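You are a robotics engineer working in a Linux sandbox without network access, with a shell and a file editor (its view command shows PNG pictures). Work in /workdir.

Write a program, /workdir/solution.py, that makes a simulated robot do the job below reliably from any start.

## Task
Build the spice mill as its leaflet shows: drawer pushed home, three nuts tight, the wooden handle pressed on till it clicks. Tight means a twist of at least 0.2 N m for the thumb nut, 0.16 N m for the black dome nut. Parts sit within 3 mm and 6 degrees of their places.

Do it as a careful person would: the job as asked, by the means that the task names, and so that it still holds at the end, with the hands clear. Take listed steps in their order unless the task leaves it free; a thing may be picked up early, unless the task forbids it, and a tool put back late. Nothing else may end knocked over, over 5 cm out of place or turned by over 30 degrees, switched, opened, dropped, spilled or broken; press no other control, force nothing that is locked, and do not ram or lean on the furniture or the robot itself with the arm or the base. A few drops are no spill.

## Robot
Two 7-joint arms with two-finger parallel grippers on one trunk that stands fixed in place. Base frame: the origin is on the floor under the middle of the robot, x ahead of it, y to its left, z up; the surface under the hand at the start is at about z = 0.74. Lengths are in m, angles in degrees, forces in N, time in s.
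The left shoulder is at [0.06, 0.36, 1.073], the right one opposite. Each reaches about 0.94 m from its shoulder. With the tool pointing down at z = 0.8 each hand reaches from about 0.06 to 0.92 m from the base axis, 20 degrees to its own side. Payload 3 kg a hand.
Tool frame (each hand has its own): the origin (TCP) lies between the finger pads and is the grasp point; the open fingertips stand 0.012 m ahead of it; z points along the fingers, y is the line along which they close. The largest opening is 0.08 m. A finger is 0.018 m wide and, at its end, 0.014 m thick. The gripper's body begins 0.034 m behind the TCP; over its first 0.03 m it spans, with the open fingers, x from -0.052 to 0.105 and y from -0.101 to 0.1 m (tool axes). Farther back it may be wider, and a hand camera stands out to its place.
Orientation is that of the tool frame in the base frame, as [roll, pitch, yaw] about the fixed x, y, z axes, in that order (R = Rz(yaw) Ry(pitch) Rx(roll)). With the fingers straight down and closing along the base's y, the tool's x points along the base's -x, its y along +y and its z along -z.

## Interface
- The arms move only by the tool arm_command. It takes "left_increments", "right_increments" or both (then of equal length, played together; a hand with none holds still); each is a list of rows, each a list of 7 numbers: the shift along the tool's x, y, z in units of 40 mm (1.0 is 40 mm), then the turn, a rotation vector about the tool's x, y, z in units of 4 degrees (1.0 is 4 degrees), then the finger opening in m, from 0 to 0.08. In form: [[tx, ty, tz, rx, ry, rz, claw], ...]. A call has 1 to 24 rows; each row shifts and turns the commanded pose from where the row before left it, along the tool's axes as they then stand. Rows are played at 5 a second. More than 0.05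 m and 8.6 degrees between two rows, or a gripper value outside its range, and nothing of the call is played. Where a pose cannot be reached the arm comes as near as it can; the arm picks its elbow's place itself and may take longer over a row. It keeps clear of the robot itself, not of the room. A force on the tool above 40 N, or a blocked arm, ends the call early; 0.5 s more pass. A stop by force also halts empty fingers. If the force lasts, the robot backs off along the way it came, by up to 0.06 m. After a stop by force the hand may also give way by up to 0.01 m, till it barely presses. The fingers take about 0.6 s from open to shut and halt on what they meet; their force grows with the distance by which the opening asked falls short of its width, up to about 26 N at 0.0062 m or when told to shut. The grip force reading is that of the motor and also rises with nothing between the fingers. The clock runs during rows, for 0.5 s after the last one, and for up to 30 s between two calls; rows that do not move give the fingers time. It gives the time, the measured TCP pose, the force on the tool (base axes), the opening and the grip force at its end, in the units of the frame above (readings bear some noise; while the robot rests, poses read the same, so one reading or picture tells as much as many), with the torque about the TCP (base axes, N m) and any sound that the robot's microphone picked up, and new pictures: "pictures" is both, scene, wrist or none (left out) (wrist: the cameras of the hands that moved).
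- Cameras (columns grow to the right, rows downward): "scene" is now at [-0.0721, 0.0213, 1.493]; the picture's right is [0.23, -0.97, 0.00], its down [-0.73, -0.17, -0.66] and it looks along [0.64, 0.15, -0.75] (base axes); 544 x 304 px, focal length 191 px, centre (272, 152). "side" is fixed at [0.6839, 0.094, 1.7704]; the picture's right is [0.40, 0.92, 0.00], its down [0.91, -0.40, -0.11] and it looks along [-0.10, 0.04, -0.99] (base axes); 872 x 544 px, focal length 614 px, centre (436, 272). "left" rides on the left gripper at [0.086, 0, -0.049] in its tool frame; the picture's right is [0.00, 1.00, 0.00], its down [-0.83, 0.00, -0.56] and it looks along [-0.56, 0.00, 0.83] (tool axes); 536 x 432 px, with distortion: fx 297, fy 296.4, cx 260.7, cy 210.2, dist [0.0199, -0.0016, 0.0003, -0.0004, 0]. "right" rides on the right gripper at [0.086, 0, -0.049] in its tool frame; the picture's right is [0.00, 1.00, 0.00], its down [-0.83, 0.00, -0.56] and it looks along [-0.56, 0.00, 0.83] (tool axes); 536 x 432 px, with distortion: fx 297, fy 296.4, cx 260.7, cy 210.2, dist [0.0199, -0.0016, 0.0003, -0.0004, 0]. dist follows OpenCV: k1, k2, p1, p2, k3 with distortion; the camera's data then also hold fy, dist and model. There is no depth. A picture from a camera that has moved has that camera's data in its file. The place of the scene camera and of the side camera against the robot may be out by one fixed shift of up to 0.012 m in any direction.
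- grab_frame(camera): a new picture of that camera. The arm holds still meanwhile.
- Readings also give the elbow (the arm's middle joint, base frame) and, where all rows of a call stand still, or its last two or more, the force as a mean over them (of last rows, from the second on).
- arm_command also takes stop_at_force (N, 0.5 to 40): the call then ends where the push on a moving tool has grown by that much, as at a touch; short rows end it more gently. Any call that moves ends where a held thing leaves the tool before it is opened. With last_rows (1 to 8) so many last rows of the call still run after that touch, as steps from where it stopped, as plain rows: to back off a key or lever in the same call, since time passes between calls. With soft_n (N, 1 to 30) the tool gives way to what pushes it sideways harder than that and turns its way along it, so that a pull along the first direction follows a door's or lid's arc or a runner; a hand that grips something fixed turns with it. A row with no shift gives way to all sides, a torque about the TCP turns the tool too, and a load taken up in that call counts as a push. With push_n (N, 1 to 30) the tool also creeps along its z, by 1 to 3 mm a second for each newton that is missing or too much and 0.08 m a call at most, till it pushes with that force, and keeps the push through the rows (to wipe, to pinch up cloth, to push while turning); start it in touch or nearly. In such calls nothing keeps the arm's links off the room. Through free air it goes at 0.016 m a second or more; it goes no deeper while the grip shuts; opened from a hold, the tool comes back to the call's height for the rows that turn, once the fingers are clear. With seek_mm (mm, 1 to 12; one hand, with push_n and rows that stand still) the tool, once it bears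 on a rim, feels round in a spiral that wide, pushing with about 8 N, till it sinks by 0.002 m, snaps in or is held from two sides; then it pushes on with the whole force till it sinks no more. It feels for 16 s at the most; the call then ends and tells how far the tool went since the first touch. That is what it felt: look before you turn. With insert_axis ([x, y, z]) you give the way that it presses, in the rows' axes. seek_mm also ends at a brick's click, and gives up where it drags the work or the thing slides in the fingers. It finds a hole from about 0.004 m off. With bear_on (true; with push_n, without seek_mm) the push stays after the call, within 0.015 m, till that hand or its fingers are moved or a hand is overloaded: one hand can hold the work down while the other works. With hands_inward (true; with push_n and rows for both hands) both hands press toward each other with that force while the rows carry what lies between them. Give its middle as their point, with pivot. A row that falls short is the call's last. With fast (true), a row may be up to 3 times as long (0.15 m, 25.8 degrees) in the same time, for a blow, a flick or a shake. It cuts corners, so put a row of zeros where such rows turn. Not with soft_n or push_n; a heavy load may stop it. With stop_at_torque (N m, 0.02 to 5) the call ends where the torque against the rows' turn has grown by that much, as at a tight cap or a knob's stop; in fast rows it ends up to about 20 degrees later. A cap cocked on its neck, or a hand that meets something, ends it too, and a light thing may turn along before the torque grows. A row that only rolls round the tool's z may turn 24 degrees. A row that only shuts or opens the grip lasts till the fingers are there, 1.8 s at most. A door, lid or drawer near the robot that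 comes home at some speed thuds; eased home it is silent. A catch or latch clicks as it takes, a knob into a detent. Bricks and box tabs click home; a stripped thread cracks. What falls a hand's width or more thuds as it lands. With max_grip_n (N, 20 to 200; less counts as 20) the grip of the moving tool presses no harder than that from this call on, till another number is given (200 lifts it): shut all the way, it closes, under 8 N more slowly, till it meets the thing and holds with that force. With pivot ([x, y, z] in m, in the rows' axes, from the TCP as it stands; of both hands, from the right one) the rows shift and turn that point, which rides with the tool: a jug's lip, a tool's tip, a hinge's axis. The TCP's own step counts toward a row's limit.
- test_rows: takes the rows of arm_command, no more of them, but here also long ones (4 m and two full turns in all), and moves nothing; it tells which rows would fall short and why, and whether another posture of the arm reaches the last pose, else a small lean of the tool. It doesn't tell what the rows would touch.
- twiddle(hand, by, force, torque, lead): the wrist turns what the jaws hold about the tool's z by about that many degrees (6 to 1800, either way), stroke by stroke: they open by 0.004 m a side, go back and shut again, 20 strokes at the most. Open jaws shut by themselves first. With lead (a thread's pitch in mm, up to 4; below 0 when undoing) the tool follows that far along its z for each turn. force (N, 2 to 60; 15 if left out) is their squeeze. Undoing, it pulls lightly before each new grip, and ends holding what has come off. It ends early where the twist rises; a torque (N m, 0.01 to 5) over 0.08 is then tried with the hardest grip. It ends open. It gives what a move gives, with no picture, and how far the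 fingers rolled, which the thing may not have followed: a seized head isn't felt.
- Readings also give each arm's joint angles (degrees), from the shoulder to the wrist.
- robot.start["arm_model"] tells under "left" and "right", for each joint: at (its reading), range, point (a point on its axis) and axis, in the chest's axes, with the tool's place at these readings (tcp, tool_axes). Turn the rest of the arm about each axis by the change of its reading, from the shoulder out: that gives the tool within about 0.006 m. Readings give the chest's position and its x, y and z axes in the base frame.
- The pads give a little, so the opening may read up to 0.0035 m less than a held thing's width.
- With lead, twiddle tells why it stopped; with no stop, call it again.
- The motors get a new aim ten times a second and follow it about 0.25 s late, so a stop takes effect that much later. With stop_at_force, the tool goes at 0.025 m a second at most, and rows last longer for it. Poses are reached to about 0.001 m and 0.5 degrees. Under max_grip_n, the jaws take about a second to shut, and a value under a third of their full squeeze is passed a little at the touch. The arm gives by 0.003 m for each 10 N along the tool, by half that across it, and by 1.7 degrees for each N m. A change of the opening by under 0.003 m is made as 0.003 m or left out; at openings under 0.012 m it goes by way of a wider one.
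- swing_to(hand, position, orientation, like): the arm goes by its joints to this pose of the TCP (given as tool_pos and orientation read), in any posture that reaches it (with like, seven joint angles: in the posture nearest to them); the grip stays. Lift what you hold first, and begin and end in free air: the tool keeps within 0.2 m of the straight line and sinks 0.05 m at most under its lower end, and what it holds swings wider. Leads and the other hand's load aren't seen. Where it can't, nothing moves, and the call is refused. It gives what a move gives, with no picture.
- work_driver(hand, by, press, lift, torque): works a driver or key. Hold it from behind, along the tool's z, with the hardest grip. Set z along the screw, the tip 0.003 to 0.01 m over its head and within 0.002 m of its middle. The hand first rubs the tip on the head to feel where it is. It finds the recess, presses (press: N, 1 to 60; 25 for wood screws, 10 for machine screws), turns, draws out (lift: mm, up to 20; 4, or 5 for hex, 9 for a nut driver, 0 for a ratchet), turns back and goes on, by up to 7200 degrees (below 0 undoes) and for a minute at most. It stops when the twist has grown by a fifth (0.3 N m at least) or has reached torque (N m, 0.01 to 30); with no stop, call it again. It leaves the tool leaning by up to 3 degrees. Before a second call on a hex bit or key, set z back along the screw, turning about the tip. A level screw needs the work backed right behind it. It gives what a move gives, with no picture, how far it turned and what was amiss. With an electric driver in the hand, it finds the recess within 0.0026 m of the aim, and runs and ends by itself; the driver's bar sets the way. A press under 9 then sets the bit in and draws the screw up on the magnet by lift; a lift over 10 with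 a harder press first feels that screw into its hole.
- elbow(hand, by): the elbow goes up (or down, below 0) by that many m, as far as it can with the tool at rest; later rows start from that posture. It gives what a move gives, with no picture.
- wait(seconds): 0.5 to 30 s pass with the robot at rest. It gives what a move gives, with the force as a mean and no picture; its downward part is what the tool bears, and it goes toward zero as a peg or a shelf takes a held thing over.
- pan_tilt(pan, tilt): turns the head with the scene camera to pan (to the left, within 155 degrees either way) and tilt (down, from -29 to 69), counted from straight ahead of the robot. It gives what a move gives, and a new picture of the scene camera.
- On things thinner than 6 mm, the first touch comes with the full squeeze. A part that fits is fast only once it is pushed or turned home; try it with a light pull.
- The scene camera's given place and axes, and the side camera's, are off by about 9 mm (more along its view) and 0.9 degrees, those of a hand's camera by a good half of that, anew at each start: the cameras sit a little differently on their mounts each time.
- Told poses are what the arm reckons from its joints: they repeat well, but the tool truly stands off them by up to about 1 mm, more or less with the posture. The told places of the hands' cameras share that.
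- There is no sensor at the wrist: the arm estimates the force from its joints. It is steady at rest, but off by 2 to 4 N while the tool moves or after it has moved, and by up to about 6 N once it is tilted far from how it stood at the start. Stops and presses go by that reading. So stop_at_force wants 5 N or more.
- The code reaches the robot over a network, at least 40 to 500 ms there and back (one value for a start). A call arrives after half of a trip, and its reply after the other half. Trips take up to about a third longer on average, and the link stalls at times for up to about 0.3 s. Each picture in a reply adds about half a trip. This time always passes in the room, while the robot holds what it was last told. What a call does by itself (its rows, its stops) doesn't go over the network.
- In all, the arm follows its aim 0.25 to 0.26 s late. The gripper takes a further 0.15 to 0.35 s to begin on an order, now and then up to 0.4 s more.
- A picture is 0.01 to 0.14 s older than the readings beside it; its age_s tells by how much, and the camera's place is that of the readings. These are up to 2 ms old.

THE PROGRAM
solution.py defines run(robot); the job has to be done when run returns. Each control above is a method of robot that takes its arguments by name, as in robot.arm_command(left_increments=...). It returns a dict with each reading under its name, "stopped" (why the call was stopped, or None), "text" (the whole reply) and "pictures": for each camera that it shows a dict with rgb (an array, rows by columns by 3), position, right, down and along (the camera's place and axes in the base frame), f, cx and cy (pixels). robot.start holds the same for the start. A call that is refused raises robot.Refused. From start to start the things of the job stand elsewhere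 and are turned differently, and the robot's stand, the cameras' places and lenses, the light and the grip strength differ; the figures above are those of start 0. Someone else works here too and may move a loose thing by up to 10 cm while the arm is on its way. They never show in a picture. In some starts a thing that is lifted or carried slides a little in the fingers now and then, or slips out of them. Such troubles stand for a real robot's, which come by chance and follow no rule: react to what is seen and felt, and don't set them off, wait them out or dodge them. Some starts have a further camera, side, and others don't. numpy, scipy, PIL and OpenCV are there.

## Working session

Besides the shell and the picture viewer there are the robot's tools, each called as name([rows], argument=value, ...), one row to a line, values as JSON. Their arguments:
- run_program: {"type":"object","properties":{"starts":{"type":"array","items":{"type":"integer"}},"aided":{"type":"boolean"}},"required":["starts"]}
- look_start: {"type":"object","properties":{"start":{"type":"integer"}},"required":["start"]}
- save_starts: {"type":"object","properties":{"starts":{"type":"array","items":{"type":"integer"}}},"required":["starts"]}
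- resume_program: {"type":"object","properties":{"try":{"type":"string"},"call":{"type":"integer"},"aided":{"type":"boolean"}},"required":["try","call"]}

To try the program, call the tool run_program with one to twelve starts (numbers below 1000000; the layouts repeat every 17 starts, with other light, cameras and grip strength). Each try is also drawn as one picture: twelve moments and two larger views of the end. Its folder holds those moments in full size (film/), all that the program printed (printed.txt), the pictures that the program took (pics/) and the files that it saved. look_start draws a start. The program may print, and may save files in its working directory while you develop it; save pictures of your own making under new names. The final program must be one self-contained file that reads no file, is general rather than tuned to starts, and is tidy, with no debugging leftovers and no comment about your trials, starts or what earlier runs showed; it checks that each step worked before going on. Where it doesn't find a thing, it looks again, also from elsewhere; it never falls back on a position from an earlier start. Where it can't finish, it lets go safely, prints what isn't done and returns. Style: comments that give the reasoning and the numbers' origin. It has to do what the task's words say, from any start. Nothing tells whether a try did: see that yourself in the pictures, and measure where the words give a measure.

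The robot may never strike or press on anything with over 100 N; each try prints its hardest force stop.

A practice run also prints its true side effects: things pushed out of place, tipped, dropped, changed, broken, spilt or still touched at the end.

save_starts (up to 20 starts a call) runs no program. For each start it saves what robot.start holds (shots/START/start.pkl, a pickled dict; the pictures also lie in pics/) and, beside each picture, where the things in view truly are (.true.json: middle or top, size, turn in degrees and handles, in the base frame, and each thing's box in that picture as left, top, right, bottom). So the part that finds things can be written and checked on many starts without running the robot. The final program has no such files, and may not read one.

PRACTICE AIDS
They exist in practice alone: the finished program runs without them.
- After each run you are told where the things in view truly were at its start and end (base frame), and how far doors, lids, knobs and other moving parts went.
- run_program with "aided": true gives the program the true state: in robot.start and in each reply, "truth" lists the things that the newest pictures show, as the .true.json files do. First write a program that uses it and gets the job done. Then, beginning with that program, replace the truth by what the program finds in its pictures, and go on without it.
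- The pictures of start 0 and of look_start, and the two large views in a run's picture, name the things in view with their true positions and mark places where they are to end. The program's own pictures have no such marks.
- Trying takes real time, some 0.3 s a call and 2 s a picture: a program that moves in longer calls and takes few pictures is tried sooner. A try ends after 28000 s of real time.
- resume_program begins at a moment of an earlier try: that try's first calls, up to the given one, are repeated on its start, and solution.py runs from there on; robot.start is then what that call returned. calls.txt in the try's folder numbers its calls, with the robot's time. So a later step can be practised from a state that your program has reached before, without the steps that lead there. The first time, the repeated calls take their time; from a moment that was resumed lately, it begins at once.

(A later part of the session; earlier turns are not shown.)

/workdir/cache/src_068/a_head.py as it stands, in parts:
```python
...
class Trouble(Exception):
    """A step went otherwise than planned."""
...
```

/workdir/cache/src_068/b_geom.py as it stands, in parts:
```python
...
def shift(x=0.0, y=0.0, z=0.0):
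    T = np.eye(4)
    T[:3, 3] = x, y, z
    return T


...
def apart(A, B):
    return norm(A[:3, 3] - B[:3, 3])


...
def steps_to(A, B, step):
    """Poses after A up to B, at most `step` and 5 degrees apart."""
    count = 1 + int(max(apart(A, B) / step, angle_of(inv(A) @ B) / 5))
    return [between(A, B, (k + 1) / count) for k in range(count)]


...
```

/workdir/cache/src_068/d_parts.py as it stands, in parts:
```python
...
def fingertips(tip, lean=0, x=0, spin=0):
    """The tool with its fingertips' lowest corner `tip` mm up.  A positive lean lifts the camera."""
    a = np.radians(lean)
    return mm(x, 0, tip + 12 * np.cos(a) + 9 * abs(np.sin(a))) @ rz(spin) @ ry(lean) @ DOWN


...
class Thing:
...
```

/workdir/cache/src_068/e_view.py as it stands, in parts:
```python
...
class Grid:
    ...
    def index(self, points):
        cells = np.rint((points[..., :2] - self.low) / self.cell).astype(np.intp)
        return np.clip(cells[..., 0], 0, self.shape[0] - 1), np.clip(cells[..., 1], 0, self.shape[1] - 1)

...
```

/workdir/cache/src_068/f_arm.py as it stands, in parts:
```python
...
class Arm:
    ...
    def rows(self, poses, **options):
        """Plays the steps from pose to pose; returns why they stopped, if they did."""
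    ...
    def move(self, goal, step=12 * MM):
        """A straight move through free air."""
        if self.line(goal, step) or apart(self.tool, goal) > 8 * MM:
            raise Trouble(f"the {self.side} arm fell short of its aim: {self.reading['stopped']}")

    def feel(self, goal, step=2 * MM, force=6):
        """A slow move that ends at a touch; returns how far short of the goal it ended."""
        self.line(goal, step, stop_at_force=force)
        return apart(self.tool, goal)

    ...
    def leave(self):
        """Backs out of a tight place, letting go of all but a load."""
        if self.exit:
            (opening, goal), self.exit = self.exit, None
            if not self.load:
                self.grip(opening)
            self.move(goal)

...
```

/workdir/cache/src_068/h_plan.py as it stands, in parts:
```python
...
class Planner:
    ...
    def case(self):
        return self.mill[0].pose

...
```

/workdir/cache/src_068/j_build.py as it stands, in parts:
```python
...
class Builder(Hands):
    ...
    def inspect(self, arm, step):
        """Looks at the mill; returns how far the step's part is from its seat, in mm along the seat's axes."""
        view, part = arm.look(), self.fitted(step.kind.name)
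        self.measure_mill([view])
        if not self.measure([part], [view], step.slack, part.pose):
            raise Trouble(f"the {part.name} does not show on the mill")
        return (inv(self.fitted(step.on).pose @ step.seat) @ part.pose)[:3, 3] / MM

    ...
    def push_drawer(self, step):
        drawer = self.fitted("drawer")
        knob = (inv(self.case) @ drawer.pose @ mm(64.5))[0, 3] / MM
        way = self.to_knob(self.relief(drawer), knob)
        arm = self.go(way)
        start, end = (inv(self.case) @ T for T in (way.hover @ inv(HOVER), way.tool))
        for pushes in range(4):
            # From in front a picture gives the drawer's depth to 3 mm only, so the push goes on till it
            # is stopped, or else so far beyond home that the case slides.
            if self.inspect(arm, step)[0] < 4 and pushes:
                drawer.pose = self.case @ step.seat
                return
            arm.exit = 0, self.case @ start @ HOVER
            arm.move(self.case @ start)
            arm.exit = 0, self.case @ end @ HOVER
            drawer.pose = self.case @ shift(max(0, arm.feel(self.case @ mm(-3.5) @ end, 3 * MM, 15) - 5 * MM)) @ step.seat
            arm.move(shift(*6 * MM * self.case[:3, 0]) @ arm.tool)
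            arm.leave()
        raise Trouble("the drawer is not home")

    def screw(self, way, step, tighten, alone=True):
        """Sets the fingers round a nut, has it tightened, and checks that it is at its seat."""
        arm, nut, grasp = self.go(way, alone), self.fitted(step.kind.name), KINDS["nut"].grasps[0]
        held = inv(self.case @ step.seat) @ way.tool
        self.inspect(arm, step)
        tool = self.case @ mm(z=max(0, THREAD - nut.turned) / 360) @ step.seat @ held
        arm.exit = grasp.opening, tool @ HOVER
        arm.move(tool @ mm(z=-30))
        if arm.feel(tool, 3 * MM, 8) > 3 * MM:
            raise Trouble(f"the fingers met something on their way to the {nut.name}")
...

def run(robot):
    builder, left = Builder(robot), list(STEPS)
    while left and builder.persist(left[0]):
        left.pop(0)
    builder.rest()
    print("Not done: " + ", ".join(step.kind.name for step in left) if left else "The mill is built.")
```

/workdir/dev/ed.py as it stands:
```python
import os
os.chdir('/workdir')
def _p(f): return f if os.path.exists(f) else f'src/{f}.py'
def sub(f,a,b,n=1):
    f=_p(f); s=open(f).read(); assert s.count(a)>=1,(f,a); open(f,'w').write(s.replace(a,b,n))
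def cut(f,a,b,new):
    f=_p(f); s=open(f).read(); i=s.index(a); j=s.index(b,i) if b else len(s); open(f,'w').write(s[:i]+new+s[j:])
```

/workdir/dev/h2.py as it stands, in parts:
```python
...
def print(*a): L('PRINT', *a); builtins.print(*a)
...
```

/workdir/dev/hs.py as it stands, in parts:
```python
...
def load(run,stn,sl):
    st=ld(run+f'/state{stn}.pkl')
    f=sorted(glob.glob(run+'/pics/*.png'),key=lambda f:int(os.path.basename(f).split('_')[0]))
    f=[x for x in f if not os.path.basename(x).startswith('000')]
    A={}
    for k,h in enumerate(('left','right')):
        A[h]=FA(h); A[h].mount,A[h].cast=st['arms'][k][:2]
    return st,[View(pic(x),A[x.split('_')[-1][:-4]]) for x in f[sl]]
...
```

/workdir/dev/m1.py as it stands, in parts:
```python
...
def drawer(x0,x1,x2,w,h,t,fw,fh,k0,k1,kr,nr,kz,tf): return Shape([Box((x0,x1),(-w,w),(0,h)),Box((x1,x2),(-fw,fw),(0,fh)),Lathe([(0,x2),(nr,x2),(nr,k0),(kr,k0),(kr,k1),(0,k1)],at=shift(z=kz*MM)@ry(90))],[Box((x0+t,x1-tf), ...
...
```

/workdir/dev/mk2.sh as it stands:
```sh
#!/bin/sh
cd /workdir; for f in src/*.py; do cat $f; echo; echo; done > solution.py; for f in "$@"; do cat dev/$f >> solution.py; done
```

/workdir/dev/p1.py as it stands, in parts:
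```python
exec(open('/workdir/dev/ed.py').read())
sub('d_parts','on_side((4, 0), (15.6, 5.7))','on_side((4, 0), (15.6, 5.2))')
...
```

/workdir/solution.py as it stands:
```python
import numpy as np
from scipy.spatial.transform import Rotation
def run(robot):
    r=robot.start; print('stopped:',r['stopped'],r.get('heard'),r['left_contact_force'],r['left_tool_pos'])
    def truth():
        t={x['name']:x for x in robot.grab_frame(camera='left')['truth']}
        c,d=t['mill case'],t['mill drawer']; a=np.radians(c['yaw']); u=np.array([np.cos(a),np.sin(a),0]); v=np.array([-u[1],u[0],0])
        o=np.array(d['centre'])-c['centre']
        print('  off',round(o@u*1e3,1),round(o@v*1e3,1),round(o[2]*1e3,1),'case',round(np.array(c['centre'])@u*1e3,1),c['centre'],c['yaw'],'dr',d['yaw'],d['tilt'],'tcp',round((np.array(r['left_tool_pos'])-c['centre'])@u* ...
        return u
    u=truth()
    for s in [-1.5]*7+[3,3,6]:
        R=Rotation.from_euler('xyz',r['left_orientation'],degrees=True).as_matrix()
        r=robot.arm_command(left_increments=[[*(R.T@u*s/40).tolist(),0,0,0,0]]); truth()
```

```bash
cd /workdir; python3 - <<'EOF'
exec(open('/workdir/dev/ed.py').read())
s=open('src/j_build.py').read()
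a=s.index("        for pushes in range(4):"); b=s.index('        raise Trouble("the drawer is not home")')
s=s[:a]+'''        self.inspect(arm, step)
        for _ in range(4):
            arm.exit = 0, self.case @ start @ HOVER
            arm.move(self.case @ start)
            arm.exit = 0, self.case @ end @ HOVER
            # Aimed 3.5 mm beyond home, the arm pushes with about 7 N, which the case just stands without sliding.
            # The drawer can catch 5 mm before home, so the tips keep pushing while they rub from side to side.
            rub = [self.case @ mm(-3.5, y) @ end for y in (0, 0, 1, 2, 2, 0, -2, -2, 0, 2, 2, 0, -2, -2, -1, 0, 0)]
            if arm.feel(rub[0], 3 * MM, 15) < 14 * MM:
                arm.rows([arm.tool, *steps_to(arm.tool, rub[0], 1.5 * MM), *rub])
            reached = arm.read_tool @ inv(end)
            drawer.pose = self.case @ shift(max(0, (inv(self.case) @ reached)[0, 3])) @ step.seat
            arm.move(shift(*6 * MM * self.case[:3, 0]) @ arm.tool)
            arm.leave()
            seen = self.inspect(arm, step)[0]
            felt = (inv(self.case) @ reached)[0, 3] / MM
            if (seen + felt) / 2 < 2.5:   # either alone is good to about 2 mm
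                drawer.pose = self.case @ step.seat
                return
'''+s[b:]
open('src/j_build.py','w').write(s)
EOF
grep -n "def measure\b" -A16 src/i_job.py; grep -n "def measure(" -A16 src/i_job.py | head -0; grep -n "self.table\|self.scenery" src/*.py | cut -c1-170; python3 -c "
import pickle;print(pickle.load(open('runs/068_start199/cal.pkl','rb')))"; grep -n "def steps_to" -A8 src/*.py; grep -n "def read_tool" -A6 src/f_arm.py
```

```text
72:    def measure(self, things, views, doubt, frame=None):
73-        """Fits things to the views as one; returns whether they are borne out there."""
74-        before = [thing.pose for thing in things]
75-        fit(things, views, doubt, self.others(*things), frame)
76-        seen = evidence(things, views, self.others(*things), 0.5) > CONVINCING
77-        for thing, T in zip(things, before):
78-            thing.pose = thing.pose if seen else T
79-        return seen
80-
81-    def survey(self):
82-        """Keeps what is still where it was, finds what is not, and maps the rest."""
83-        self.views = ()   # they take much memory
84-        views = self.views = self.scan()
85-        finder = Finder(views, self.rests, self.table)
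86-        # What may have tumbled is found afresh, and now and then all is, but for
87-        # what is stuck on the mill, where the finder does not look.
88-        self.things = [thing for thing in self.things
src/h_plan.py:34:        self.table, self.scenery = ~wide, np.where(wide, 2, CEILING - 0.02).astype(np.float32)
src/h_plan.py:62:        return Relief(np.maximum(self.scenery, heights(self.others(*without), GRID)), self.arms,
src/h_plan.py:105:        free = np.uint8(self.table & (self.relief().top == 0))
src/h_plan.py:210:            places = places[self.table[GRID.index(apply(places, foot))].all(1)]
src/i_job.py:85:        finder = Finder(views, self.rests, self.table)
src/i_job.py:98:        self.table, self.scenery = scenery(views, self.others())
[(array([[ 0.99997853, -0.00268521, -0.00597682, -0.00388822],
       [ 0.00267013,  0.99999324, -0.00252891, -0.00309923],
       [ 0.00598357,  0.00251289,  0.99997894, -0.00730782],
       [ 0.        ,  0.        ,  0.        ,  1.        ]]), array([ 0.24820662, -0.4350214 ], dtype=float32)), (array([[ 9.99967831e-01, -4.92927981e-03, -6.32762529e-03,
         6.43599645e-03],
       [ 4.93357977e-03,  9.99987609e-01,  6.64122928e-04,
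         3.67148065e-03],
       [ 6.32427324e-03, -6.95319409e-04,  9.99979760e-01,
         2.31960847e-03],
       [ 0.00000000e+00,  0.00000000e+00,  0.00000000e+00,
         1.00000000e+00]]), array([ 0.24571037, -0.4354062 ], dtype=float32))]
src/b_geom.py:90:def steps_to(A, B, step):
src/b_geom.py-91-    """Poses after A up to B, at most `step` and 5 degrees apart."""
src/b_geom.py-92-    count = 1 + int(max(apart(A, B) / step, angle_of(inv(A) @ B) / 5))
src/b_geom.py-93-    return [between(A, B, (k + 1) / count) for k in range(count)]
src/b_geom.py-94-
src/b_geom.py-95-
src/b_geom.py-96-DOWN = ry(180)   # fingers down, closing along y, camera on the robot's side
64:    def read_tool(self):
65-        rotation = Rotation.from_euler("xyz", self.reading[self.side + "_orientation"], degrees=True)
66-        return pose(self.reading[self.side + "_tool_pos"], rotation.as_matrix())
67-
68-    @property
69-    def joints(self):
70-        return np.array(self.reading[self.side + "_joint angles"])
```

```bash
cd /workdir; python3 - <<'EOF'
exec(open('/workdir/dev/ed.py').read())
sub('j_build','''            if arm.feel(rub[0], 3 * MM, 15) < 14 * MM:
                arm.rows([arm.tool, *steps_to(arm.tool, rub[0], 1.5 * MM), *rub])
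''','''            near = arm.feel(rub[0], 3 * MM, 15) < 14 * MM
            if near and not arm.rows([arm.tool, *steps_to(arm.tool, rub[0], 1.5 * MM), *rub]):
                arm.tool = rub[-1]   # the next rows count from the aim, not from where the tips are held back
''')
sub('j_build','''arm.move(shift(*6 * MM * self.case[:3, 0]) @ arm.tool)''','''arm.move(shift(*6 * MM * self.case[:3, 0]) @ arm.read_tool)''')
import pickle
cal=pickle.load(open('runs/068_start199/cal.pkl','rb'))
open('dev/t_dr.py','w').write('''
CAL=%r
def run(robot):
    B=Builder(robot); arm=B.arms[0]
    for a,(m,c) in zip(B.arms,CAL): a.mount,a.cast=np.array(m),np.float32(c)
    arm.claw=0; B.scenery=B.scenery*0; B.things=[]
    case=shift(.387,.043,TABLE)@rz(45); B.mill=[Thing(KINDS['case'],case),Thing(KINDS['drawer'],case@mm(5)@STEPS[0].seat)]
    lead=12*np.sin(np.radians(52))+9*np.cos(np.radians(52))
    class W: pass
    def to_knob(relief,x):
        w=W(); w.hover=B.case@fingertips(20,52,x+8+lead,0)@HOVER; w.tool=B.case@fingertips(20,52,94.5+lead,0); return w
    def go(w):
        arm.move(shift(*6*MM*B.case[:3,0])@arm.tool); arm.move(w.hover); return arm
    B.to_knob,B.go=to_knob,go
    ins=B.inspect; last=[None]
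    def inspect(a,s):
        r=ins(a,s); t={x['name']:x for x in robot.grab_frame(camera='left')['truth']}; c,d=t['mill case'],t['mill drawer']
        end=fingertips(20,52,94.5+lead,0)
        print('seen',r.round(1),'felt',last[0] is not None and round((inv(B.case)@last[0]@inv(end))[0,3]/MM,1),'true',round(norm(np.subtract(c['centre'],d['centre'])[:2])*1e3,1),c['centre'],c['yaw'],B.case[:2,3].round(4))
        return r
    B.inspect=inspect
    rows=arm.rows
    def r2(p,**k):
        r=rows(p,**k)
        if len(p)>18 and not k: last[0]=arm.read_tool
        if len(p)>18 or k: print('rows',len(p),k,r and r[:30],arm.reading['left_contact_force'],round(apart(arm.read_tool,p[-1])*1e3,1))
        return r
    arm.rows=r2
    B.push_drawer(STEPS[0]); print('home')
'''%[(m.tolist(),c.tolist()) for m,c in cal])
EOF
dev/mk2.sh t_dr.py
```

```text
(no output)
```

resume_program(try="068_start199", call=93, aided=true)

```text
start 199: the program ran to its end; ended at 266 s after 11 calls; force stops 0; side effects: none; picture: runs/070_start199/film.png
truly, at the start (base frame, m): mill case middle [0.488, 0.128, 0.802], turned 59.0 degrees; mill drawer middle [0.481, -0.207, 0.758], turned -115.0 degrees; grinding ring middle [0.48, 0.292, 0.751], turned 85.0 degrees; mill spindle middle [0.74, 0.174, 0.792], turned 45.0 degrees; copper hopper middle [0.721, 0.285, 0.76], turned -105.0 degrees; bridge bar middle [0.641, -0.165, 0.758], turned -75.0 degrees; nylon washer middle [0.745, -0.106, 0.756], turned -75.0 degrees; steel collar middle [0.423, 0.282, 0.748], turned -50.0 degrees; red crank middle [0.46, -0.061, 0.751], turned 167.0 degrees; thumb nut middle [0.812, 0.398, 0.747], turned 0.0 degrees; thumb nut middle [0.62, 0.095, 0.747], turned 10.0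 degrees; black dome nut middle [0.606, 0.043, 0.751], turned 79.0 degrees; wooden crank handle middle [0.735, -0.038, 0.753], turned 176.0 degrees; brass post middle [0.55, -0.319, 0.787], turned -90.0 degrees; mill parts rest middle [0.694, -0.151, 0.747], turned -75.0 degrees; brass post middle [0.55, -0.363, 0.787], turned -90.0 degrees
truly, at the end (base frame, m): mill case middle [0.384, 0.039, 0.802], turned 45.0 degrees; mill drawer middle [0.406, 0.06, 0.77], turned 45.0 degrees; grinding ring middle [0.48, 0.292, 0.751], turned 85.0 degrees; mill spindle middle [0.74, 0.174, 0.792], turned 45.0 degrees; copper hopper middle [0.721, 0.285, 0.76], turned -105.0 degrees; bridge bar middle [0.641, -0.165, 0.758], turned -75.0 degrees; nylon washer middle [0.745, -0.106, 0.756], turned -75.0 degrees; steel collar middle [0.423, 0.282, 0.748], turned -50.0 degrees; red crank middle [0.46, -0.061, 0.751], turned 167.0 degrees; thumb nut middle [0.812, 0.398, 0.747], turned 0.0 degrees; thumb nut middle [0.62, 0.095, 0.747], turned 10.0 degrees; black dome nut middle [0.606, 0.043, 0.751], turned 79.0 degrees; wooden crank handle middle [0.735, -0.038, 0.753], turned 176.0 degrees; spindle holder middle [0.555, 0.35, 0.749], turned -90.0 degrees; mill parts rest middle [0.694, -0.151, 0.747], turned -75.0 degrees; brass post middle [0.55, -0.363, 0.787], turned -90.0 degrees
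seen [ 4.1 -0.6  0.2] felt False true 35.4 [0.387, 0.043, 0.802] 45.0 [0.3864 0.0425]
rows 8 {'stop_at_force': 15} None [9.4, 4.6, -2.5] 5.1
rows 22 {} None [7.8, 5.4, -1.5] 0.9
seen [-0.  -0.3  0.1] felt 0.8 true 30.4 [0.384, 0.039, 0.802] 45.0 [0.383  0.0388]
home
```

```bash
cd /workdir; python3 - <<'EOF'
exec(open('/workdir/dev/ed.py').read())
sub('j_build','''            drawer.pose = self.case @ shift(max(0, (inv(self.case) @ reached)[0, 3])) @ step.seat
''','''            short = (inv(self.case) @ reached)[0, 3]
            self.mill[0].pose = self.case @ shift(min(0, short))
            drawer.pose = self.case @ shift(max(0, short)) @ step.seat
''')
sub('j_build','''            # Aimed 3.5 mm beyond home, the arm pushes with about 7 N, which the case just stands without sliding.
            # The drawer can catch 5 mm before home, so the tips keep pushing while they rub from side to side.
''','''            # The aim lies 3.5 mm beyond home, and the case may slide by as much.  The drawer can
            # catch 5 mm before home, so the tips keep pushing while they rub from side to side.
''')
EOF
dev/mk2.sh t_dr.py; sed -n 51,84p src/j_build.py
```

```text
    def push_drawer(self, step):
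        drawer = self.fitted("drawer")
        knob = (inv(self.case) @ drawer.pose @ mm(64.5))[0, 3] / MM
        way = self.to_knob(self.relief(drawer), knob)
        arm = self.go(way)
        start, end = (inv(self.case) @ T for T in (way.hover @ inv(HOVER), way.tool))
        self.inspect(arm, step)
        for _ in range(4):
            arm.exit = 0, self.case @ start @ HOVER
            arm.move(self.case @ start)
            arm.exit = 0, self.case @ end @ HOVER
            # The aim lies 3.5 mm beyond home, and the case may slide by as much.  The drawer can
            # catch 5 mm before home, so the tips keep pushing while they rub from side to side.
            rub = [self.case @ mm(-3.5, y) @ end for y in (0, 0, 1, 2, 2, 0, -2, -2, 0, 2, 2, 0, -2, -2, -1, 0, 0)]
            near = arm.feel(rub[0], 3 * MM, 15) < 14 * MM
            if near and not arm.rows([arm.tool, *steps_to(arm.tool, rub[0], 1.5 * MM), *rub]):
                arm.tool = rub[-1]   # the next rows count from the aim, not from where the tips are held back
            reached = arm.read_tool @ inv(end)
            short = (inv(self.case) @ reached)[0, 3]
            self.mill[0].pose = self.case @ shift(min(0, short))
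            drawer.pose = self.case @ shift(max(0, short)) @ step.seat
            arm.move(shift(*6 * MM * self.case[:3, 0]) @ arm.read_tool)
            arm.leave()
            seen = self.inspect(arm, step)[0]
            felt = (inv(self.case) @ reached)[0, 3] / MM
            if (seen + felt) / 2 < 2.5:   # either alone is good to about 2 mm
                drawer.pose = self.case @ step.seat
                return
        raise Trouble("the drawer is not home")

    def screw(self, way, step, tighten, alone=True):
        """Sets the fingers round a nut, has it tightened, and checks that it is at its seat."""
        arm, nut, grasp = self.go(way, alone), self.fitted(step.kind.name), KINDS["nut"].grasps[0]
        held = inv(self.case @ step.seat) @ way.tool
```

resume_program(try="068_start199", call=93, aided=true)

```text
start 199: the program ran to its end; ended at 266 s after 11 calls; force stops 0; side effects: none; picture: runs/071_start199/film.png
truly, at the start (base frame, m): mill case middle [0.488, 0.128, 0.802], turned 59.0 degrees; mill drawer middle [0.481, -0.207, 0.758], turned -115.0 degrees; grinding ring middle [0.48, 0.292, 0.751], turned 85.0 degrees; mill spindle middle [0.74, 0.174, 0.792], turned 45.0 degrees; copper hopper middle [0.721, 0.285, 0.76], turned -105.0 degrees; bridge bar middle [0.641, -0.165, 0.758], turned -75.0 degrees; nylon washer middle [0.745, -0.106, 0.756], turned -75.0 degrees; steel collar middle [0.423, 0.282, 0.748], turned -50.0 degrees; red crank middle [0.46, -0.061, 0.751], turned 167.0 degrees; thumb nut middle [0.812, 0.398, 0.747], turned 0.0 degrees; thumb nut middle [0.62, 0.095, 0.747], turned 10.0 degrees; black dome nut middle [0.606, 0.043, 0.751], turned 79.0 degrees; wooden crank handle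 middle [0.735, -0.038, 0.753], turned 176.0 degrees; brass post middle [0.55, -0.319, 0.787], turned -90.0 degrees; mill parts rest middle [0.694, -0.151, 0.747], turned -75.0 degrees; brass post middle [0.55, -0.363, 0.787], turned -90.0 degrees
truly, at the end (base frame, m): mill case middle [0.383, 0.039, 0.802], turned 45.0 degrees; mill drawer middle [0.406, 0.06, 0.77], turned 45.0 degrees; grinding ring middle [0.48, 0.292, 0.751], turned 85.0 degrees; mill spindle middle [0.74, 0.174, 0.792], turned 45.0 degrees; copper hopper middle [0.721, 0.285, 0.76], turned -105.0 degrees; bridge bar middle [0.641, -0.165, 0.758], turned -75.0 degrees; nylon washer middle [0.745, -0.106, 0.756], turned -75.0 degrees; steel collar middle [0.423, 0.282, 0.748], turned -50.0 degrees; red crank middle [0.46, -0.061, 0.751], turned 167.0 degrees; thumb nut middle [0.812, 0.398, 0.747], turned 0.0 degrees; thumb nut middle [0.62, 0.095, 0.747], turned 10.0 degrees; black dome nut middle [0.606, 0.043, 0.751], turned 79.0 degrees; wooden crank handle middle [0.735, -0.038, 0.753], turned 176.0 degrees; spindle holder middle [0.555, 0.35, 0.749], turned -90.0 degrees; mill parts rest middle [0.694, -0.151, 0.747], turned -75.0 degrees; brass post middle [0.55, -0.363, 0.787], turned -90.0 degrees
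seen [ 4.1 -0.6  0.2] felt False true 35.4 [0.387, 0.043, 0.802] 45.0 [0.3864 0.0425]
rows 8 {'stop_at_force': 15} None [9.5, 3.3, -2.2] 5.3
rows 22 {} None [7.5, 6.1, -0.4] 1.1
seen [-0.1 -0.2  0.1] felt 0.6 true 31.1 [0.383, 0.039, 0.802] 45.0 [0.3828 0.0386]
home
```

```bash
cd /workdir; dev/mk2.sh; python3 -m py_compile solution.py && cp solution.py cache/solution_072.py && rm -rf cache/src_072 && cp -r src cache/src_072; diff cache/solution_068.py solution.py; tail -12 solution.py; wc solution.py
```

```text
1986,1991c1986,1987
<         for pushes in range(4):
<             # From in front a picture gives the drawer's depth to 3 mm only, so the push goes on till it
<             # is stopped, or else so far beyond home that the case slides.
<             if self.inspect(arm, step)[0] < 4 and pushes:
<                 drawer.pose = self.case @ step.seat
<                 return
---
>         self.inspect(arm, step)
>         for _ in range(4):
1995,1996c1991,2001
<             drawer.pose = self.case @ shift(max(0, arm.feel(self.case @ mm(-3.5) @ end, 3 * MM, 15) - 5 * MM)) @ step.seat
<             arm.move(shift(*6 * MM * self.case[:3, 0]) @ arm.tool)
---
>             # The aim lies 3.5 mm beyond home, and the case may slide by as much.  The drawer can
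>             # catch 5 mm before home, so the tips keep pushing while they rub from side to side.
>             rub = [self.case @ mm(-3.5, y) @ end for y in (0, 0, 1, 2, 2, 0, -2, -2, 0, 2, 2, 0, -2, -2, -1, 0, 0)]
>             near = arm.feel(rub[0], 3 * MM, 15) < 14 * MM
>             if near and not arm.rows([arm.tool, *steps_to(arm.tool, rub[0], 1.5 * MM), *rub]):
>                 arm.tool = rub[-1]   # the next rows count from the aim, not from where the tips are held back
>             reached = arm.read_tool @ inv(end)
>             short = (inv(self.case) @ reached)[0, 3]
>             self.mill[0].pose = self.case @ shift(min(0, short))
>             drawer.pose = self.case @ shift(max(0, short)) @ step.seat
>             arm.move(shift(*6 * MM * self.case[:3, 0]) @ arm.read_tool)
1997a2003,2007
>             seen = self.inspect(arm, step)[0]
>             felt = (inv(self.case) @ reached)[0, 3] / MM
>             if (seen + felt) / 2 < 2.5:   # either alone is good to about 2 mm
>                 drawer.pose = self.case @ step.seat
>                 return
            except Trouble as trouble:
                print(f"The {arm.side} arm stays where it is: {trouble}.")


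def run(robot):
    builder, left = Builder(robot), list(STEPS)
    while left and builder.persist(left[0]):
        left.pop(0)
    builder.rest()
    print("Not done: " + ", ".join(step.kind.name for step in left) if left else "The mill is built.")


  2264  15268 119570 solution.py
```

run_program(starts=[205,216,213,211,206])

```text
start 205: the program ran to its end; ended at 1472 s after 666 calls; force stops 0; side effects: none; picture: runs/072_start205/film.png
truly, at the start (base frame, m): mill case middle [0.512, 0.049, 0.802], turned -165.0 degrees; mill drawer middle [0.701, 0.131, 0.758], turned -12.0 degrees; grinding ring middle [0.57, 0.183, 0.751], turned 152.0 degrees; mill spindle middle [0.566, 0.425, 0.792], turned 45.0 degrees; copper hopper middle [0.663, 0.462, 0.76], turned -14.0 degrees; bridge bar middle [0.597, -0.13, 0.758], turned -85.0 degrees; nylon washer middle [0.709, -0.09, 0.756], turned -85.0 degrees; steel collar middle [0.345, 0.35, 0.748], turned -6.0 degrees; red crank middle [0.492, -0.097, 0.751], turned 114.0 degrees; thumb nut middle [0.616, 0.342, 0.747], turned 131.0 degrees; thumb nut middle [0.809, 0.394, 0.747], turned -124.0 degrees; black dome nut middle [0.598, 0.262, 0.751], turned 100.0 degrees; wooden crank handle middle [0.776, 0.009, 0.753], turned -95.0 degrees; spindle holder middle [0.505, 0.35, 0.749], turned -90.0 degrees; mill parts rest middle [0.652, -0.125, 0.747], turned -85.0 degrees; brass post middle [0.5, -0.319, 0.787], turned -90.0 degrees
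truly, at the end (base frame, m): mill case middle [0.476, 0.046, 0.802], turned 30.0 degrees; mill drawer middle [0.502, 0.061, 0.77], turned 30.0 degrees; grinding ring middle [0.476, 0.046, 0.807], turned 107.0 degrees; mill spindle middle [0.475, 0.045, 0.843], turned -62.0 degrees; copper hopper middle [0.476, 0.045, 0.824], turned 31.0 degrees; bridge bar middle [0.475, 0.045, 0.849], turned 30.0 degrees; nylon washer middle [0.475, 0.045, 0.855], turned -53.0 degrees; steel collar middle [0.475, 0.044, 0.865], turned -36.0 degrees; red crank middle [0.508, 0.065, 0.883], turned 32.0 degrees; thumb nut middle [0.53, 0.077, 0.86], turned 66.0 degrees; thumb nut middle [0.421, 0.014, 0.86], turned 157.0 degrees; black dome nut middle [0.475, 0.044, 0.895], turned 50.0 degrees; wooden crank handle middle [0.545, 0.088, 0.894], turned 38.0 degrees; brass post middle [0.5, -0.363, 0.787], turned -90.0 degrees; brass post middle [0.5, -0.319, 0.787], turned -90.0 degrees; brass post middle [0.5, -0.407, 0.787], turned -90.0 degrees
The mill is built.

start 216: the program ran to its end; ended at 1690 s after 841 calls; force stops 0; side effects: none; picture: runs/072_start216/film.png
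truly, at the start (base frame, m): mill case middle [0.488, 0.128, 0.802], turned 59.0 degrees; mill drawer middle [0.481, -0.207, 0.758], turned -115.0 degrees; grinding ring middle [0.48, 0.292, 0.751], turned 85.0 degrees; mill spindle middle [0.74, 0.174, 0.792], turned 45.0 degrees; copper hopper middle [0.721, 0.285, 0.76], turned -105.0 degrees; bridge bar middle [0.641, -0.165, 0.758], turned -75.0 degrees; nylon washer middle [0.745, -0.106, 0.756], turned -75.0 degrees; steel collar middle [0.423, 0.282, 0.748], turned -50.0 degrees; red crank middle [0.46, -0.061, 0.751], turned 167.0 degrees; thumb nut middle [0.812, 0.398, 0.747], turned 0.0 degrees; thumb nut middle [0.62, 0.095, 0.747], turned 10.0 degrees; black dome nut middle [0.606, 0.043, 0.751], turned 79.0 degrees; wooden crank handle middle [0.735, -0.038, 0.753], turned 176.0 degrees; spindle holder middle [0.555, 0.35, 0.749], turned -90.0 degrees; brass post middle [0.55, -0.319, 0.787], turned -90.0 degrees; mill parts rest middle [0.694, -0.151, 0.747], turned -75.0 degrees
truly, at the end (base frame, m): mill case middle [0.403, 0.089, 0.802], turned 46.0 degrees; mill drawer middle [0.425, 0.111, 0.77], turned 46.0 degrees; grinding ring middle [0.403, 0.09, 0.807], turned 71.0 degrees; mill spindle middle [0.403, 0.089, 0.843], turned -46.0 degrees; copper hopper middle [0.403, 0.09, 0.824], turned -157.0 degrees; bridge bar middle [0.404, 0.089, 0.849], turned 46.0 degrees; nylon washer middle [0.403, 0.089, 0.855], turned -42.0 degrees; steel collar middle [0.403, 0.089, 0.865], turned -71.0 degrees; red crank middle [0.43, 0.117, 0.883], turned 47.0 degrees; thumb nut middle [0.359, 0.044, 0.86], turned -108.0 degrees; thumb nut middle [0.447, 0.134, 0.86], turned 7.0 degrees; black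 dome nut middle [0.403, 0.089, 0.894], turned -30.0 degrees; wooden crank handle middle [0.46, 0.149, 0.894], turned -92.0 degrees; brass post middle [0.55, -0.363, 0.787], turned -90.0 degrees; brass post middle [0.55, -0.319, 0.787], turned -90.0 degrees; brass post middle [0.55, -0.407, 0.787], turned -90.0 degrees
Attempt 1 at the hopper failed: the hopper slipped out of the fingers.
Attempt 1 at the handle failed: the handle slipped out of the fingers.
The mill is built.

start 213: the program ran to its end; ended at 1674 s after 681 calls; force stops 0; side effects: none; picture: runs/072_start213/film.png
truly, at the start (base frame, m): mill case middle [0.617, 0.096, 0.802], turned -115.0 degrees; mill drawer middle [0.493, -0.158, 0.758], turned 73.0 degrees; grinding ring middle [0.398, -0.029, 0.751], turned 75.0 degrees; mill spindle middle [0.785, 0.284, 0.792], turned 130.0 degrees; copper hopper middle [0.618, 0.27, 0.76], turned 79.0 degrees; bridge bar middle [0.676, -0.172, 0.758], turned -62.0 degrees; nylon washer middle [0.763, -0.091, 0.756], turned -62.0 degrees; steel collar middle [0.569, 0.432, 0.748], turned 72.0 degrees; red crank middle [0.769, -0.177, 0.755], turned -153.0 degrees; thumb nut middle [0.72, 0.371, 0.747], turned -34.0 degrees; thumb nut middle [0.802, 0.376, 0.747], turned -161.0 degrees; black dome nut middle [0.439, 0.192, 0.751], turned 148.0 degrees; wooden crank handle middle [0.772, 0.112, 0.753], turned 47.0 degrees; spindle holder middle [0.505, 0.35, 0.749], turned -90.0 degrees; mill parts rest middle [0.724, -0.146, 0.747], turned -62.0 degrees; brass post middle [0.5, -0.319, 0.787], turned -90.0 degrees
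truly, at the end (base frame, m): mill case middle [0.539, 0.11, 0.802], turned -90.0 degrees; mill drawer middle [0.54, 0.079, 0.77], turned -90.0 degrees; grinding ring middle [0.54, 0.109, 0.807], turned 45.0 degrees; mill spindle middle [0.54, 0.11, 0.843], turned -4.0 degrees; copper hopper middle [0.54, 0.108, 0.824], turned 120.0 degrees; bridge bar middle [0.54, 0.109, 0.849], turned -90.0 degrees; nylon washer middle [0.539, 0.11, 0.855], turned -48.0 degrees; steel collar middle [0.539, 0.11, 0.865], turned 38.0 degrees; red crank middle [0.539, 0.071, 0.883], turned -90.0 degrees; thumb nut middle [0.54, 0.047, 0.86], turned -84.0 degrees; thumb nut middle [0.539, 0.173, 0.86], turned 123.0 degrees; black dome nut middle [0.54, 0.109, 0.895], turned 11.0 degrees; wooden crank handle middle [0.539, 0.027, 0.894], turned -133.0 degrees; brass post middle [0.5, -0.363, 0.787], turned -90.0 degrees; brass post middle [0.5, -0.319, 0.787], turned -90.0 degrees; brass post middle [0.5, -0.407, 0.787], turned -90.0 degrees
The mill is built.

start 211: the program ran to its end; ended at 2071 s after 849 calls; force stops 0; side effects: none; picture: runs/072_start211/film.png
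truly, at the start (base frame, m): mill case middle [0.733, 0.12, 0.802], turned -13.0 degrees; mill drawer middle [0.56, -0.123, 0.758], turned 128.0 degrees; grinding ring middle [0.596, 0.283, 0.751], turned 143.0 degrees; mill spindle middle [0.514, 0.388, 0.792], turned 130.0 degrees; copper hopper middle [0.757, 0.312, 0.76], turned -165.0 degrees; bridge bar middle [0.75, -0.079, 0.758], turned -94.0 degrees; nylon washer middle [0.867, -0.057, 0.756], turned -94.0 degrees; steel collar middle [0.758, 0.5, 0.748], turned 30.0 degrees; red crank middle [0.539, 0.11, 0.751], turned 145.0 degrees; thumb nut middle [0.701, 0.406, 0.747], turned -3.0 degrees; thumb nut middle [0.677, 0.466, 0.747], turned 36.0 degrees; black dome nut middle [0.846, -0.011, 0.751], turned -90.0 degrees; wooden crank handle middle [0.681, 0.002, 0.753], turned 81.0 degrees; spindle holder middle [0.605, 0.4, 0.749], turned -90.0 degrees; brass post middle [0.6, -0.269, 0.787], turned -90.0 degrees; brass post middle [0.6, -0.313, 0.787], turned -90.0 degrees
truly, at the end (base frame, m): mill case middle [0.692, 0.138, 0.802], turned -121.0 degrees; mill drawer middle [0.676, 0.113, 0.77], turned -121.0 degrees; grinding ring middle [0.693, 0.138, 0.807], turned 79.0 degrees; mill spindle middle [0.692, 0.138, 0.843], turned -32.0 degrees; copper hopper middle [0.693, 0.137, 0.824], turned 179.0 degrees; bridge bar middle [0.692, 0.138, 0.849], turned -121.0 degrees; nylon washer middle [0.692, 0.138, 0.855], turned -64.0 degrees; steel collar middle [0.692, 0.137, 0.865], turned -2.0 degrees; red crank middle [0.672, 0.103, 0.883], turned -121.0 degrees; thumb nut middle [0.724, 0.192, 0.86], turned -39.0 degrees; thumb nut middle [0.66, 0.084, 0.86], turned -17.0 degrees; black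 dome nut middle [0.692, 0.137, 0.895], turned 0.0 degrees; wooden crank handle middle [0.65, 0.066, 0.893], turned -70.0 degrees
Attempt 1 at the ring failed: the ring slipped out of the fingers.
Attempt 1 at the dome failed: the dome slipped out of the fingers.
Attempt 2 at the dome failed: the dome slipped out of the fingers.
Attempt 3 at the dome failed: the dome slipped out of the fingers.
The mill is built.

start 206: the program ran to its end; ended at 1643 s after 703 calls; force stops 1, the hardest at 40 N; side effects: none; picture: runs/072_start206/film.png
truly, at the start (base frame, m): mill case middle [0.48, 0.229, 0.802], turned -69.0 degrees; mill drawer middle [0.401, 0.021, 0.758], turned 156.0 degrees; grinding ring middle [0.664, 0.179, 0.751], turned -7.0 degrees; mill spindle middle [0.555, 0.477, 0.792], turned -56.0 degrees; copper hopper middle [0.84, 0.546, 0.76], turned -19.0 degrees; bridge bar middle [0.651, -0.005, 0.758], turned -104.0 degrees; nylon washer middle [0.77, -0.003, 0.756], turned -104.0 degrees; steel collar middle [0.737, 0.497, 0.748], turned 134.0 degrees; red crank middle [0.731, -0.083, 0.761], turned -104.0 degrees; thumb nut middle [0.669, 0.495, 0.747], turned -137.0 degrees; thumb nut middle [0.598, 0.162, 0.747], turned 46.0 degrees; black dome nut middle [0.899, 0.429, 0.751], turned -152.0 degrees; wooden crank handle middle [0.651, 0.245, 0.753], turned -162.0 degrees; spindle holder middle [0.596, 0.443, 0.749], turned -103.0 degrees; brass post middle [0.55, -0.219, 0.787], turned -90.0 degrees
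truly, at the end (base frame, m): mill case middle [0.479, 0.231, 0.802], turned -69.0 degrees; mill drawer middle [0.49, 0.203, 0.77], turned -69.0 degrees; grinding ring middle [0.479, 0.232, 0.807], turned 15.0 degrees; mill spindle middle [0.478, 0.232, 0.843], turned -70.0 degrees; copper hopper middle [0.479, 0.232, 0.824], turned 82.0 degrees; bridge bar middle [0.479, 0.232, 0.849], turned 111.0 degrees; nylon washer middle [0.478, 0.233, 0.855], turned 25.0 degrees; steel collar middle [0.478, 0.232, 0.865], turned 112.0 degrees; red crank middle [0.493, 0.196, 0.883], turned -68.0 degrees; thumb nut middle [0.456, 0.29, 0.86], turned -164.0 degrees; thumb nut middle [0.501, 0.172, 0.86], turned 34.0 degrees; black dome nut middle [0.478, 0.232, 0.894], turned 16.0 degrees; wooden crank handle middle [0.509, 0.156, 0.894], turned -67.0 degrees; brass post middle [0.55, -0.351, 0.787], turned -90.0 degrees; brass post middle [0.55, -0.307, 0.787], turned -90.0 degrees
Attempt 1 at the dome failed: the dome slipped out of the fingers.
The mill is built.
```

run_program(starts=[202,204,212,215])

```text
start 202: the program ran to its end; ended at 1507 s after 713 calls; force stops 0; side effects: none; picture: runs/073_start202/film.png
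truly, at the start (base frame, m): mill case middle [0.464, 0.091, 0.802], turned -95.0 degrees; mill drawer middle [0.451, -0.132, 0.758], turned -158.0 degrees; grinding ring middle [0.577, 0.301, 0.751], turned 113.0 degrees; mill spindle middle [0.513, 0.43, 0.792], turned -72.0 degrees; copper hopper middle [0.629, 0.167, 0.76], turned 127.0 degrees; bridge bar middle [0.603, -0.081, 0.758], turned -66.0 degrees; nylon washer middle [0.696, -0.006, 0.756], turned -66.0 degrees; steel collar middle [0.428, 0.269, 0.748], turned 100.0 degrees; red crank middle [0.788, 0.021, 0.761], turned -93.0 degrees; thumb nut middle [0.781, 0.06, 0.747], turned 108.0 degrees; thumb nut middle [0.668, 0.454, 0.747], turned 85.0 degrees; black dome nut middle [0.763, 0.388, 0.751], turned -156.0 degrees; wooden crank handle middle [0.764, 0.167, 0.753], turned -34.0 degrees; spindle holder middle [0.505, 0.35, 0.749], turned -90.0 degrees; mill parts rest middle [0.653, -0.058, 0.747], turned -66.0 degrees; brass post middle [0.5, -0.319, 0.787], turned -90.0 degrees
truly, at the end (base frame, m): mill case middle [0.465, 0.097, 0.802], turned -95.0 degrees; mill drawer middle [0.462, 0.066, 0.77], turned -95.0 degrees; grinding ring middle [0.465, 0.097, 0.807], turned 64.0 degrees; copper hopper middle [0.465, 0.098, 0.824], turned 90.0 degrees; bridge bar middle [0.465, 0.098, 0.849], turned 85.0 degrees; nylon washer middle [0.465, 0.098, 0.855], turned -61.0 degrees; steel collar middle [0.465, 0.098, 0.865], turned 88.0 degrees; red crank middle [0.461, 0.059, 0.883], turned -97.0 degrees; thumb nut middle [0.47, 0.16, 0.86], turned -48.0 degrees; thumb nut middle [0.459, 0.034, 0.86], turned 15.0 degrees; black dome nut middle [0.465, 0.098, 0.894], turned 106.0 degrees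; wooden crank handle middle [0.455, 0.016, 0.894], turned -97.0 degrees; brass post middle [0.5, -0.363, 0.787], turned -90.0 degrees; brass post middle [0.5, -0.319, 0.787], turned -90.0 degrees; brass post middle [0.5, -0.407, 0.787], turned -90.0 degrees; brass post middle [0.5, -0.451, 0.787], turned -90.0 degrees
Attempt 1 at the nut failed: no nut is in sight.
The mill is built.

start 204: the program ran to its end; ended at 2173 s after 903 calls; force stops 0; side effects: none; picture: runs/073_start204/film.png
truly, at the start (base frame, m): mill case middle [0.585, 0.084, 0.802], turned -80.0 degrees; mill drawer middle [0.514, -0.1, 0.758], turned 93.0 degrees; grinding ring middle [0.69, 0.302, 0.751], turned -73.0 degrees; mill spindle middle [0.728, 0.156, 0.792], turned 79.0 degrees; copper hopper middle [0.43, 0.184, 0.76], turned 43.0 degrees; bridge bar middle [0.641, -0.142, 0.758], turned -91.0 degrees; nylon washer middle [0.757, -0.115, 0.756], turned -91.0 degrees; steel collar middle [0.751, 0.425, 0.748], turned -64.0 degrees; red crank middle [0.777, -0.14, 0.762], turned -122.0 degrees; thumb nut middle [0.577, 0.235, 0.747], turned 72.0 degrees; thumb nut middle [0.47, 0.429, 0.747], turned -26.0 degrees; black dome nut middle [0.659, 0.378, 0.751], turned -41.0 degrees; wooden crank handle middle [0.717, 0.056, 0.753], turned 128.0 degrees; spindle holder middle [0.505, 0.35, 0.749], turned -90.0 degrees; brass post middle [0.5, -0.319, 0.787], turned -90.0 degrees; brass post middle [0.5, -0.363, 0.787], turned -90.0 degrees
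truly, at the end (base frame, m): mill case middle [0.612, 0.168, 0.802], turned -104.0 degrees; mill drawer middle [0.605, 0.139, 0.77], turned -104.0 degrees; grinding ring middle [0.613, 0.168, 0.807], turned -120.0 degrees; mill spindle middle [0.612, 0.169, 0.843], turned 73.0 degrees; copper hopper middle [0.612, 0.169, 0.824], turned 180.0 degrees; bridge bar middle [0.612, 0.169, 0.849], turned -104.0 degrees; nylon washer middle [0.612, 0.169, 0.855], turned -58.0 degrees; steel collar middle [0.612, 0.169, 0.865], turned -78.0 degrees; red crank middle [0.601, 0.132, 0.883], turned -106.0 degrees; thumb nut middle [0.628, 0.229, 0.86], turned 85.0 degrees; thumb nut middle [0.597, 0.107, 0.86], turned 65.0 degrees; black dome nut middle [0.612, 0.169, 0.895], turned -80.0 degrees; wooden crank handle middle [0.589, 0.09, 0.894], turned -61.0 degrees; brass post middle [0.5, -0.363, 0.787], turned -90.0 degrees; brass post middle [0.5, -0.319, 0.787], turned -90.0 degrees; brass post middle [0.5, -0.407, 0.787], turned -90.0 degrees
Attempt 1 at the drawer failed: the drawer is not home.
Attempt 1 at the nut failed: the nut slipped out of the fingers.
Attempt 1 at the nut failed: no hand can get at the nut.
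The mill is built.

start 212: the program ran to its end; ended at 1347 s after 625 calls; force stops 0; side effects: none; picture: runs/073_start212/film.png
truly, at the start (base frame, m): mill case middle [0.601, 0.123, 0.802], turned -85.0 degrees; mill drawer middle [0.457, -0.146, 0.758], turned -130.0 degrees; grinding ring middle [0.58, -0.011, 0.751], turned 8.0 degrees; mill spindle middle [0.489, 0.146, 0.792], turned 105.0 degrees; copper hopper middle [0.612, 0.316, 0.76], turned -108.0 degrees; bridge bar middle [0.597, -0.133, 0.758], turned -107.0 degrees; nylon washer middle [0.715, -0.139, 0.756], turned -107.0 degrees; steel collar middle [0.706, 0.325, 0.748], turned -3.0 degrees; red crank middle [0.733, 0.151, 0.751], turned 174.0 degrees; thumb nut middle [0.709, 0.125, 0.747], turned -122.0 degrees; thumb nut middle [0.747, 0.477, 0.747], turned 54.0 degrees; black dome nut middle [0.682, 0.005, 0.751], turned 150.0 degrees; wooden crank handle middle [0.495, -0.034, 0.753], turned -70.0 degrees; brass post middle [0.5, -0.319, 0.787], turned -90.0 degrees; brass post middle [0.5, -0.363, 0.787], turned -90.0 degrees; brass post middle [0.5, -0.407, 0.787], turned -90.0 degrees
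truly, at the end (base frame, m): mill case middle [0.404, 0.142, 0.802], turned -90.0 degrees; mill drawer middle [0.405, 0.111, 0.77], turned -90.0 degrees; grinding ring middle [0.404, 0.141, 0.807], turned 26.0 degrees; mill spindle middle [0.404, 0.142, 0.843], turned -88.0 degrees; copper hopper middle [0.404, 0.141, 0.824], turned -47.0 degrees; bridge bar middle [0.404, 0.141, 0.849], turned -90.0 degrees; nylon washer middle [0.404, 0.142, 0.855], turned -96.0 degrees; steel collar middle [0.404, 0.142, 0.865], turned -49.0 degrees; red crank middle [0.405, 0.103, 0.883], turned -88.0 degrees; thumb nut middle [0.405, 0.079, 0.86], turned -174.0 degrees; thumb nut middle [0.404, 0.205, 0.86], turned 6.0 degrees; black dome nut middle [0.404, 0.141, 0.895], turned -51.0 degrees; wooden crank handle middle [0.406, 0.059, 0.894], turned -34.0 degrees; brass post middle [0.5, -0.363, 0.787], turned -90.0 degrees; brass post middle [0.5, -0.319, 0.787], turned -90.0 degrees; brass post middle [0.5, -0.407, 0.787], turned -90.0 degrees
The mill is built.

start 215: the program ran to its end; ended at 1431 s after 605 calls; force stops 0; side effects: none; picture: runs/073_start215/film.png
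truly, at the start (base frame, m): mill case middle [0.554, 0.232, 0.802], turned 20.0 degrees; mill drawer middle [0.518, 0.022, 0.758], turned -179.0 degrees; grinding ring middle [0.34, 0.211, 0.751], turned 80.0 degrees; mill spindle middle [0.534, 0.584, 0.792], turned 10.0 degrees; copper hopper middle [0.687, 0.41, 0.76], turned -73.0 degrees; bridge bar middle [0.648, -0.024, 0.758], turned -90.0 degrees; nylon washer middle [0.763, 0.006, 0.756], turned -90.0 degrees; steel collar middle [0.458, 0.377, 0.748], turned 43.0 degrees; red crank middle [0.717, 0.281, 0.751], turned -68.0 degrees; thumb nut middle [0.547, 0.524, 0.747], turned -165.0 degrees; thumb nut middle [0.834, 0.456, 0.747], turned 14.0 degrees; black dome nut middle [0.691, 0.553, 0.751], turned -170.0 degrees; wooden crank handle middle [0.601, 0.1, 0.753], turned -78.0 degrees; spindle holder middle [0.505, 0.45, 0.749], turned -90.0 degrees; mill parts rest middle [0.703, -0.024, 0.747], turned -90.0 degrees; brass post middle [0.5, -0.219, 0.787], turned -90.0 degrees
truly, at the end (base frame, m): mill case middle [0.536, 0.259, 0.802], turned -45.0 degrees; mill drawer middle [0.558, 0.238, 0.77], turned -45.0 degrees; grinding ring middle [0.536, 0.26, 0.807], turned 4.0 degrees; mill spindle middle [0.535, 0.26, 0.843], turned 45.0 degrees; copper hopper middle [0.536, 0.259, 0.824], turned 2.0 degrees; bridge bar middle [0.536, 0.259, 0.849], turned 135.0 degrees; nylon washer middle [0.535, 0.26, 0.855], turned -76.0 degrees; steel collar middle [0.535, 0.26, 0.865], turned -18.0 degrees; red crank middle [0.563, 0.233, 0.883], turned -44.0 degrees; thumb nut middle [0.491, 0.304, 0.86], turned 130.0 degrees; thumb nut middle [0.58, 0.215, 0.86], turned -154.0 degrees; black dome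 nut middle [0.535, 0.26, 0.894], turned -168.0 degrees; wooden crank handle middle [0.594, 0.202, 0.894], turned -67.0 degrees; brass post middle [0.5, -0.351, 0.787], turned -90.0 degrees; brass post middle [0.5, -0.307, 0.787], turned -90.0 degrees; brass post middle [0.5, -0.263, 0.787], turned -90.0 degrees
Attempt 1 at the ring failed: the fingers closed to 0.0 mm, which is not the ring's width.
The mill is built.
```

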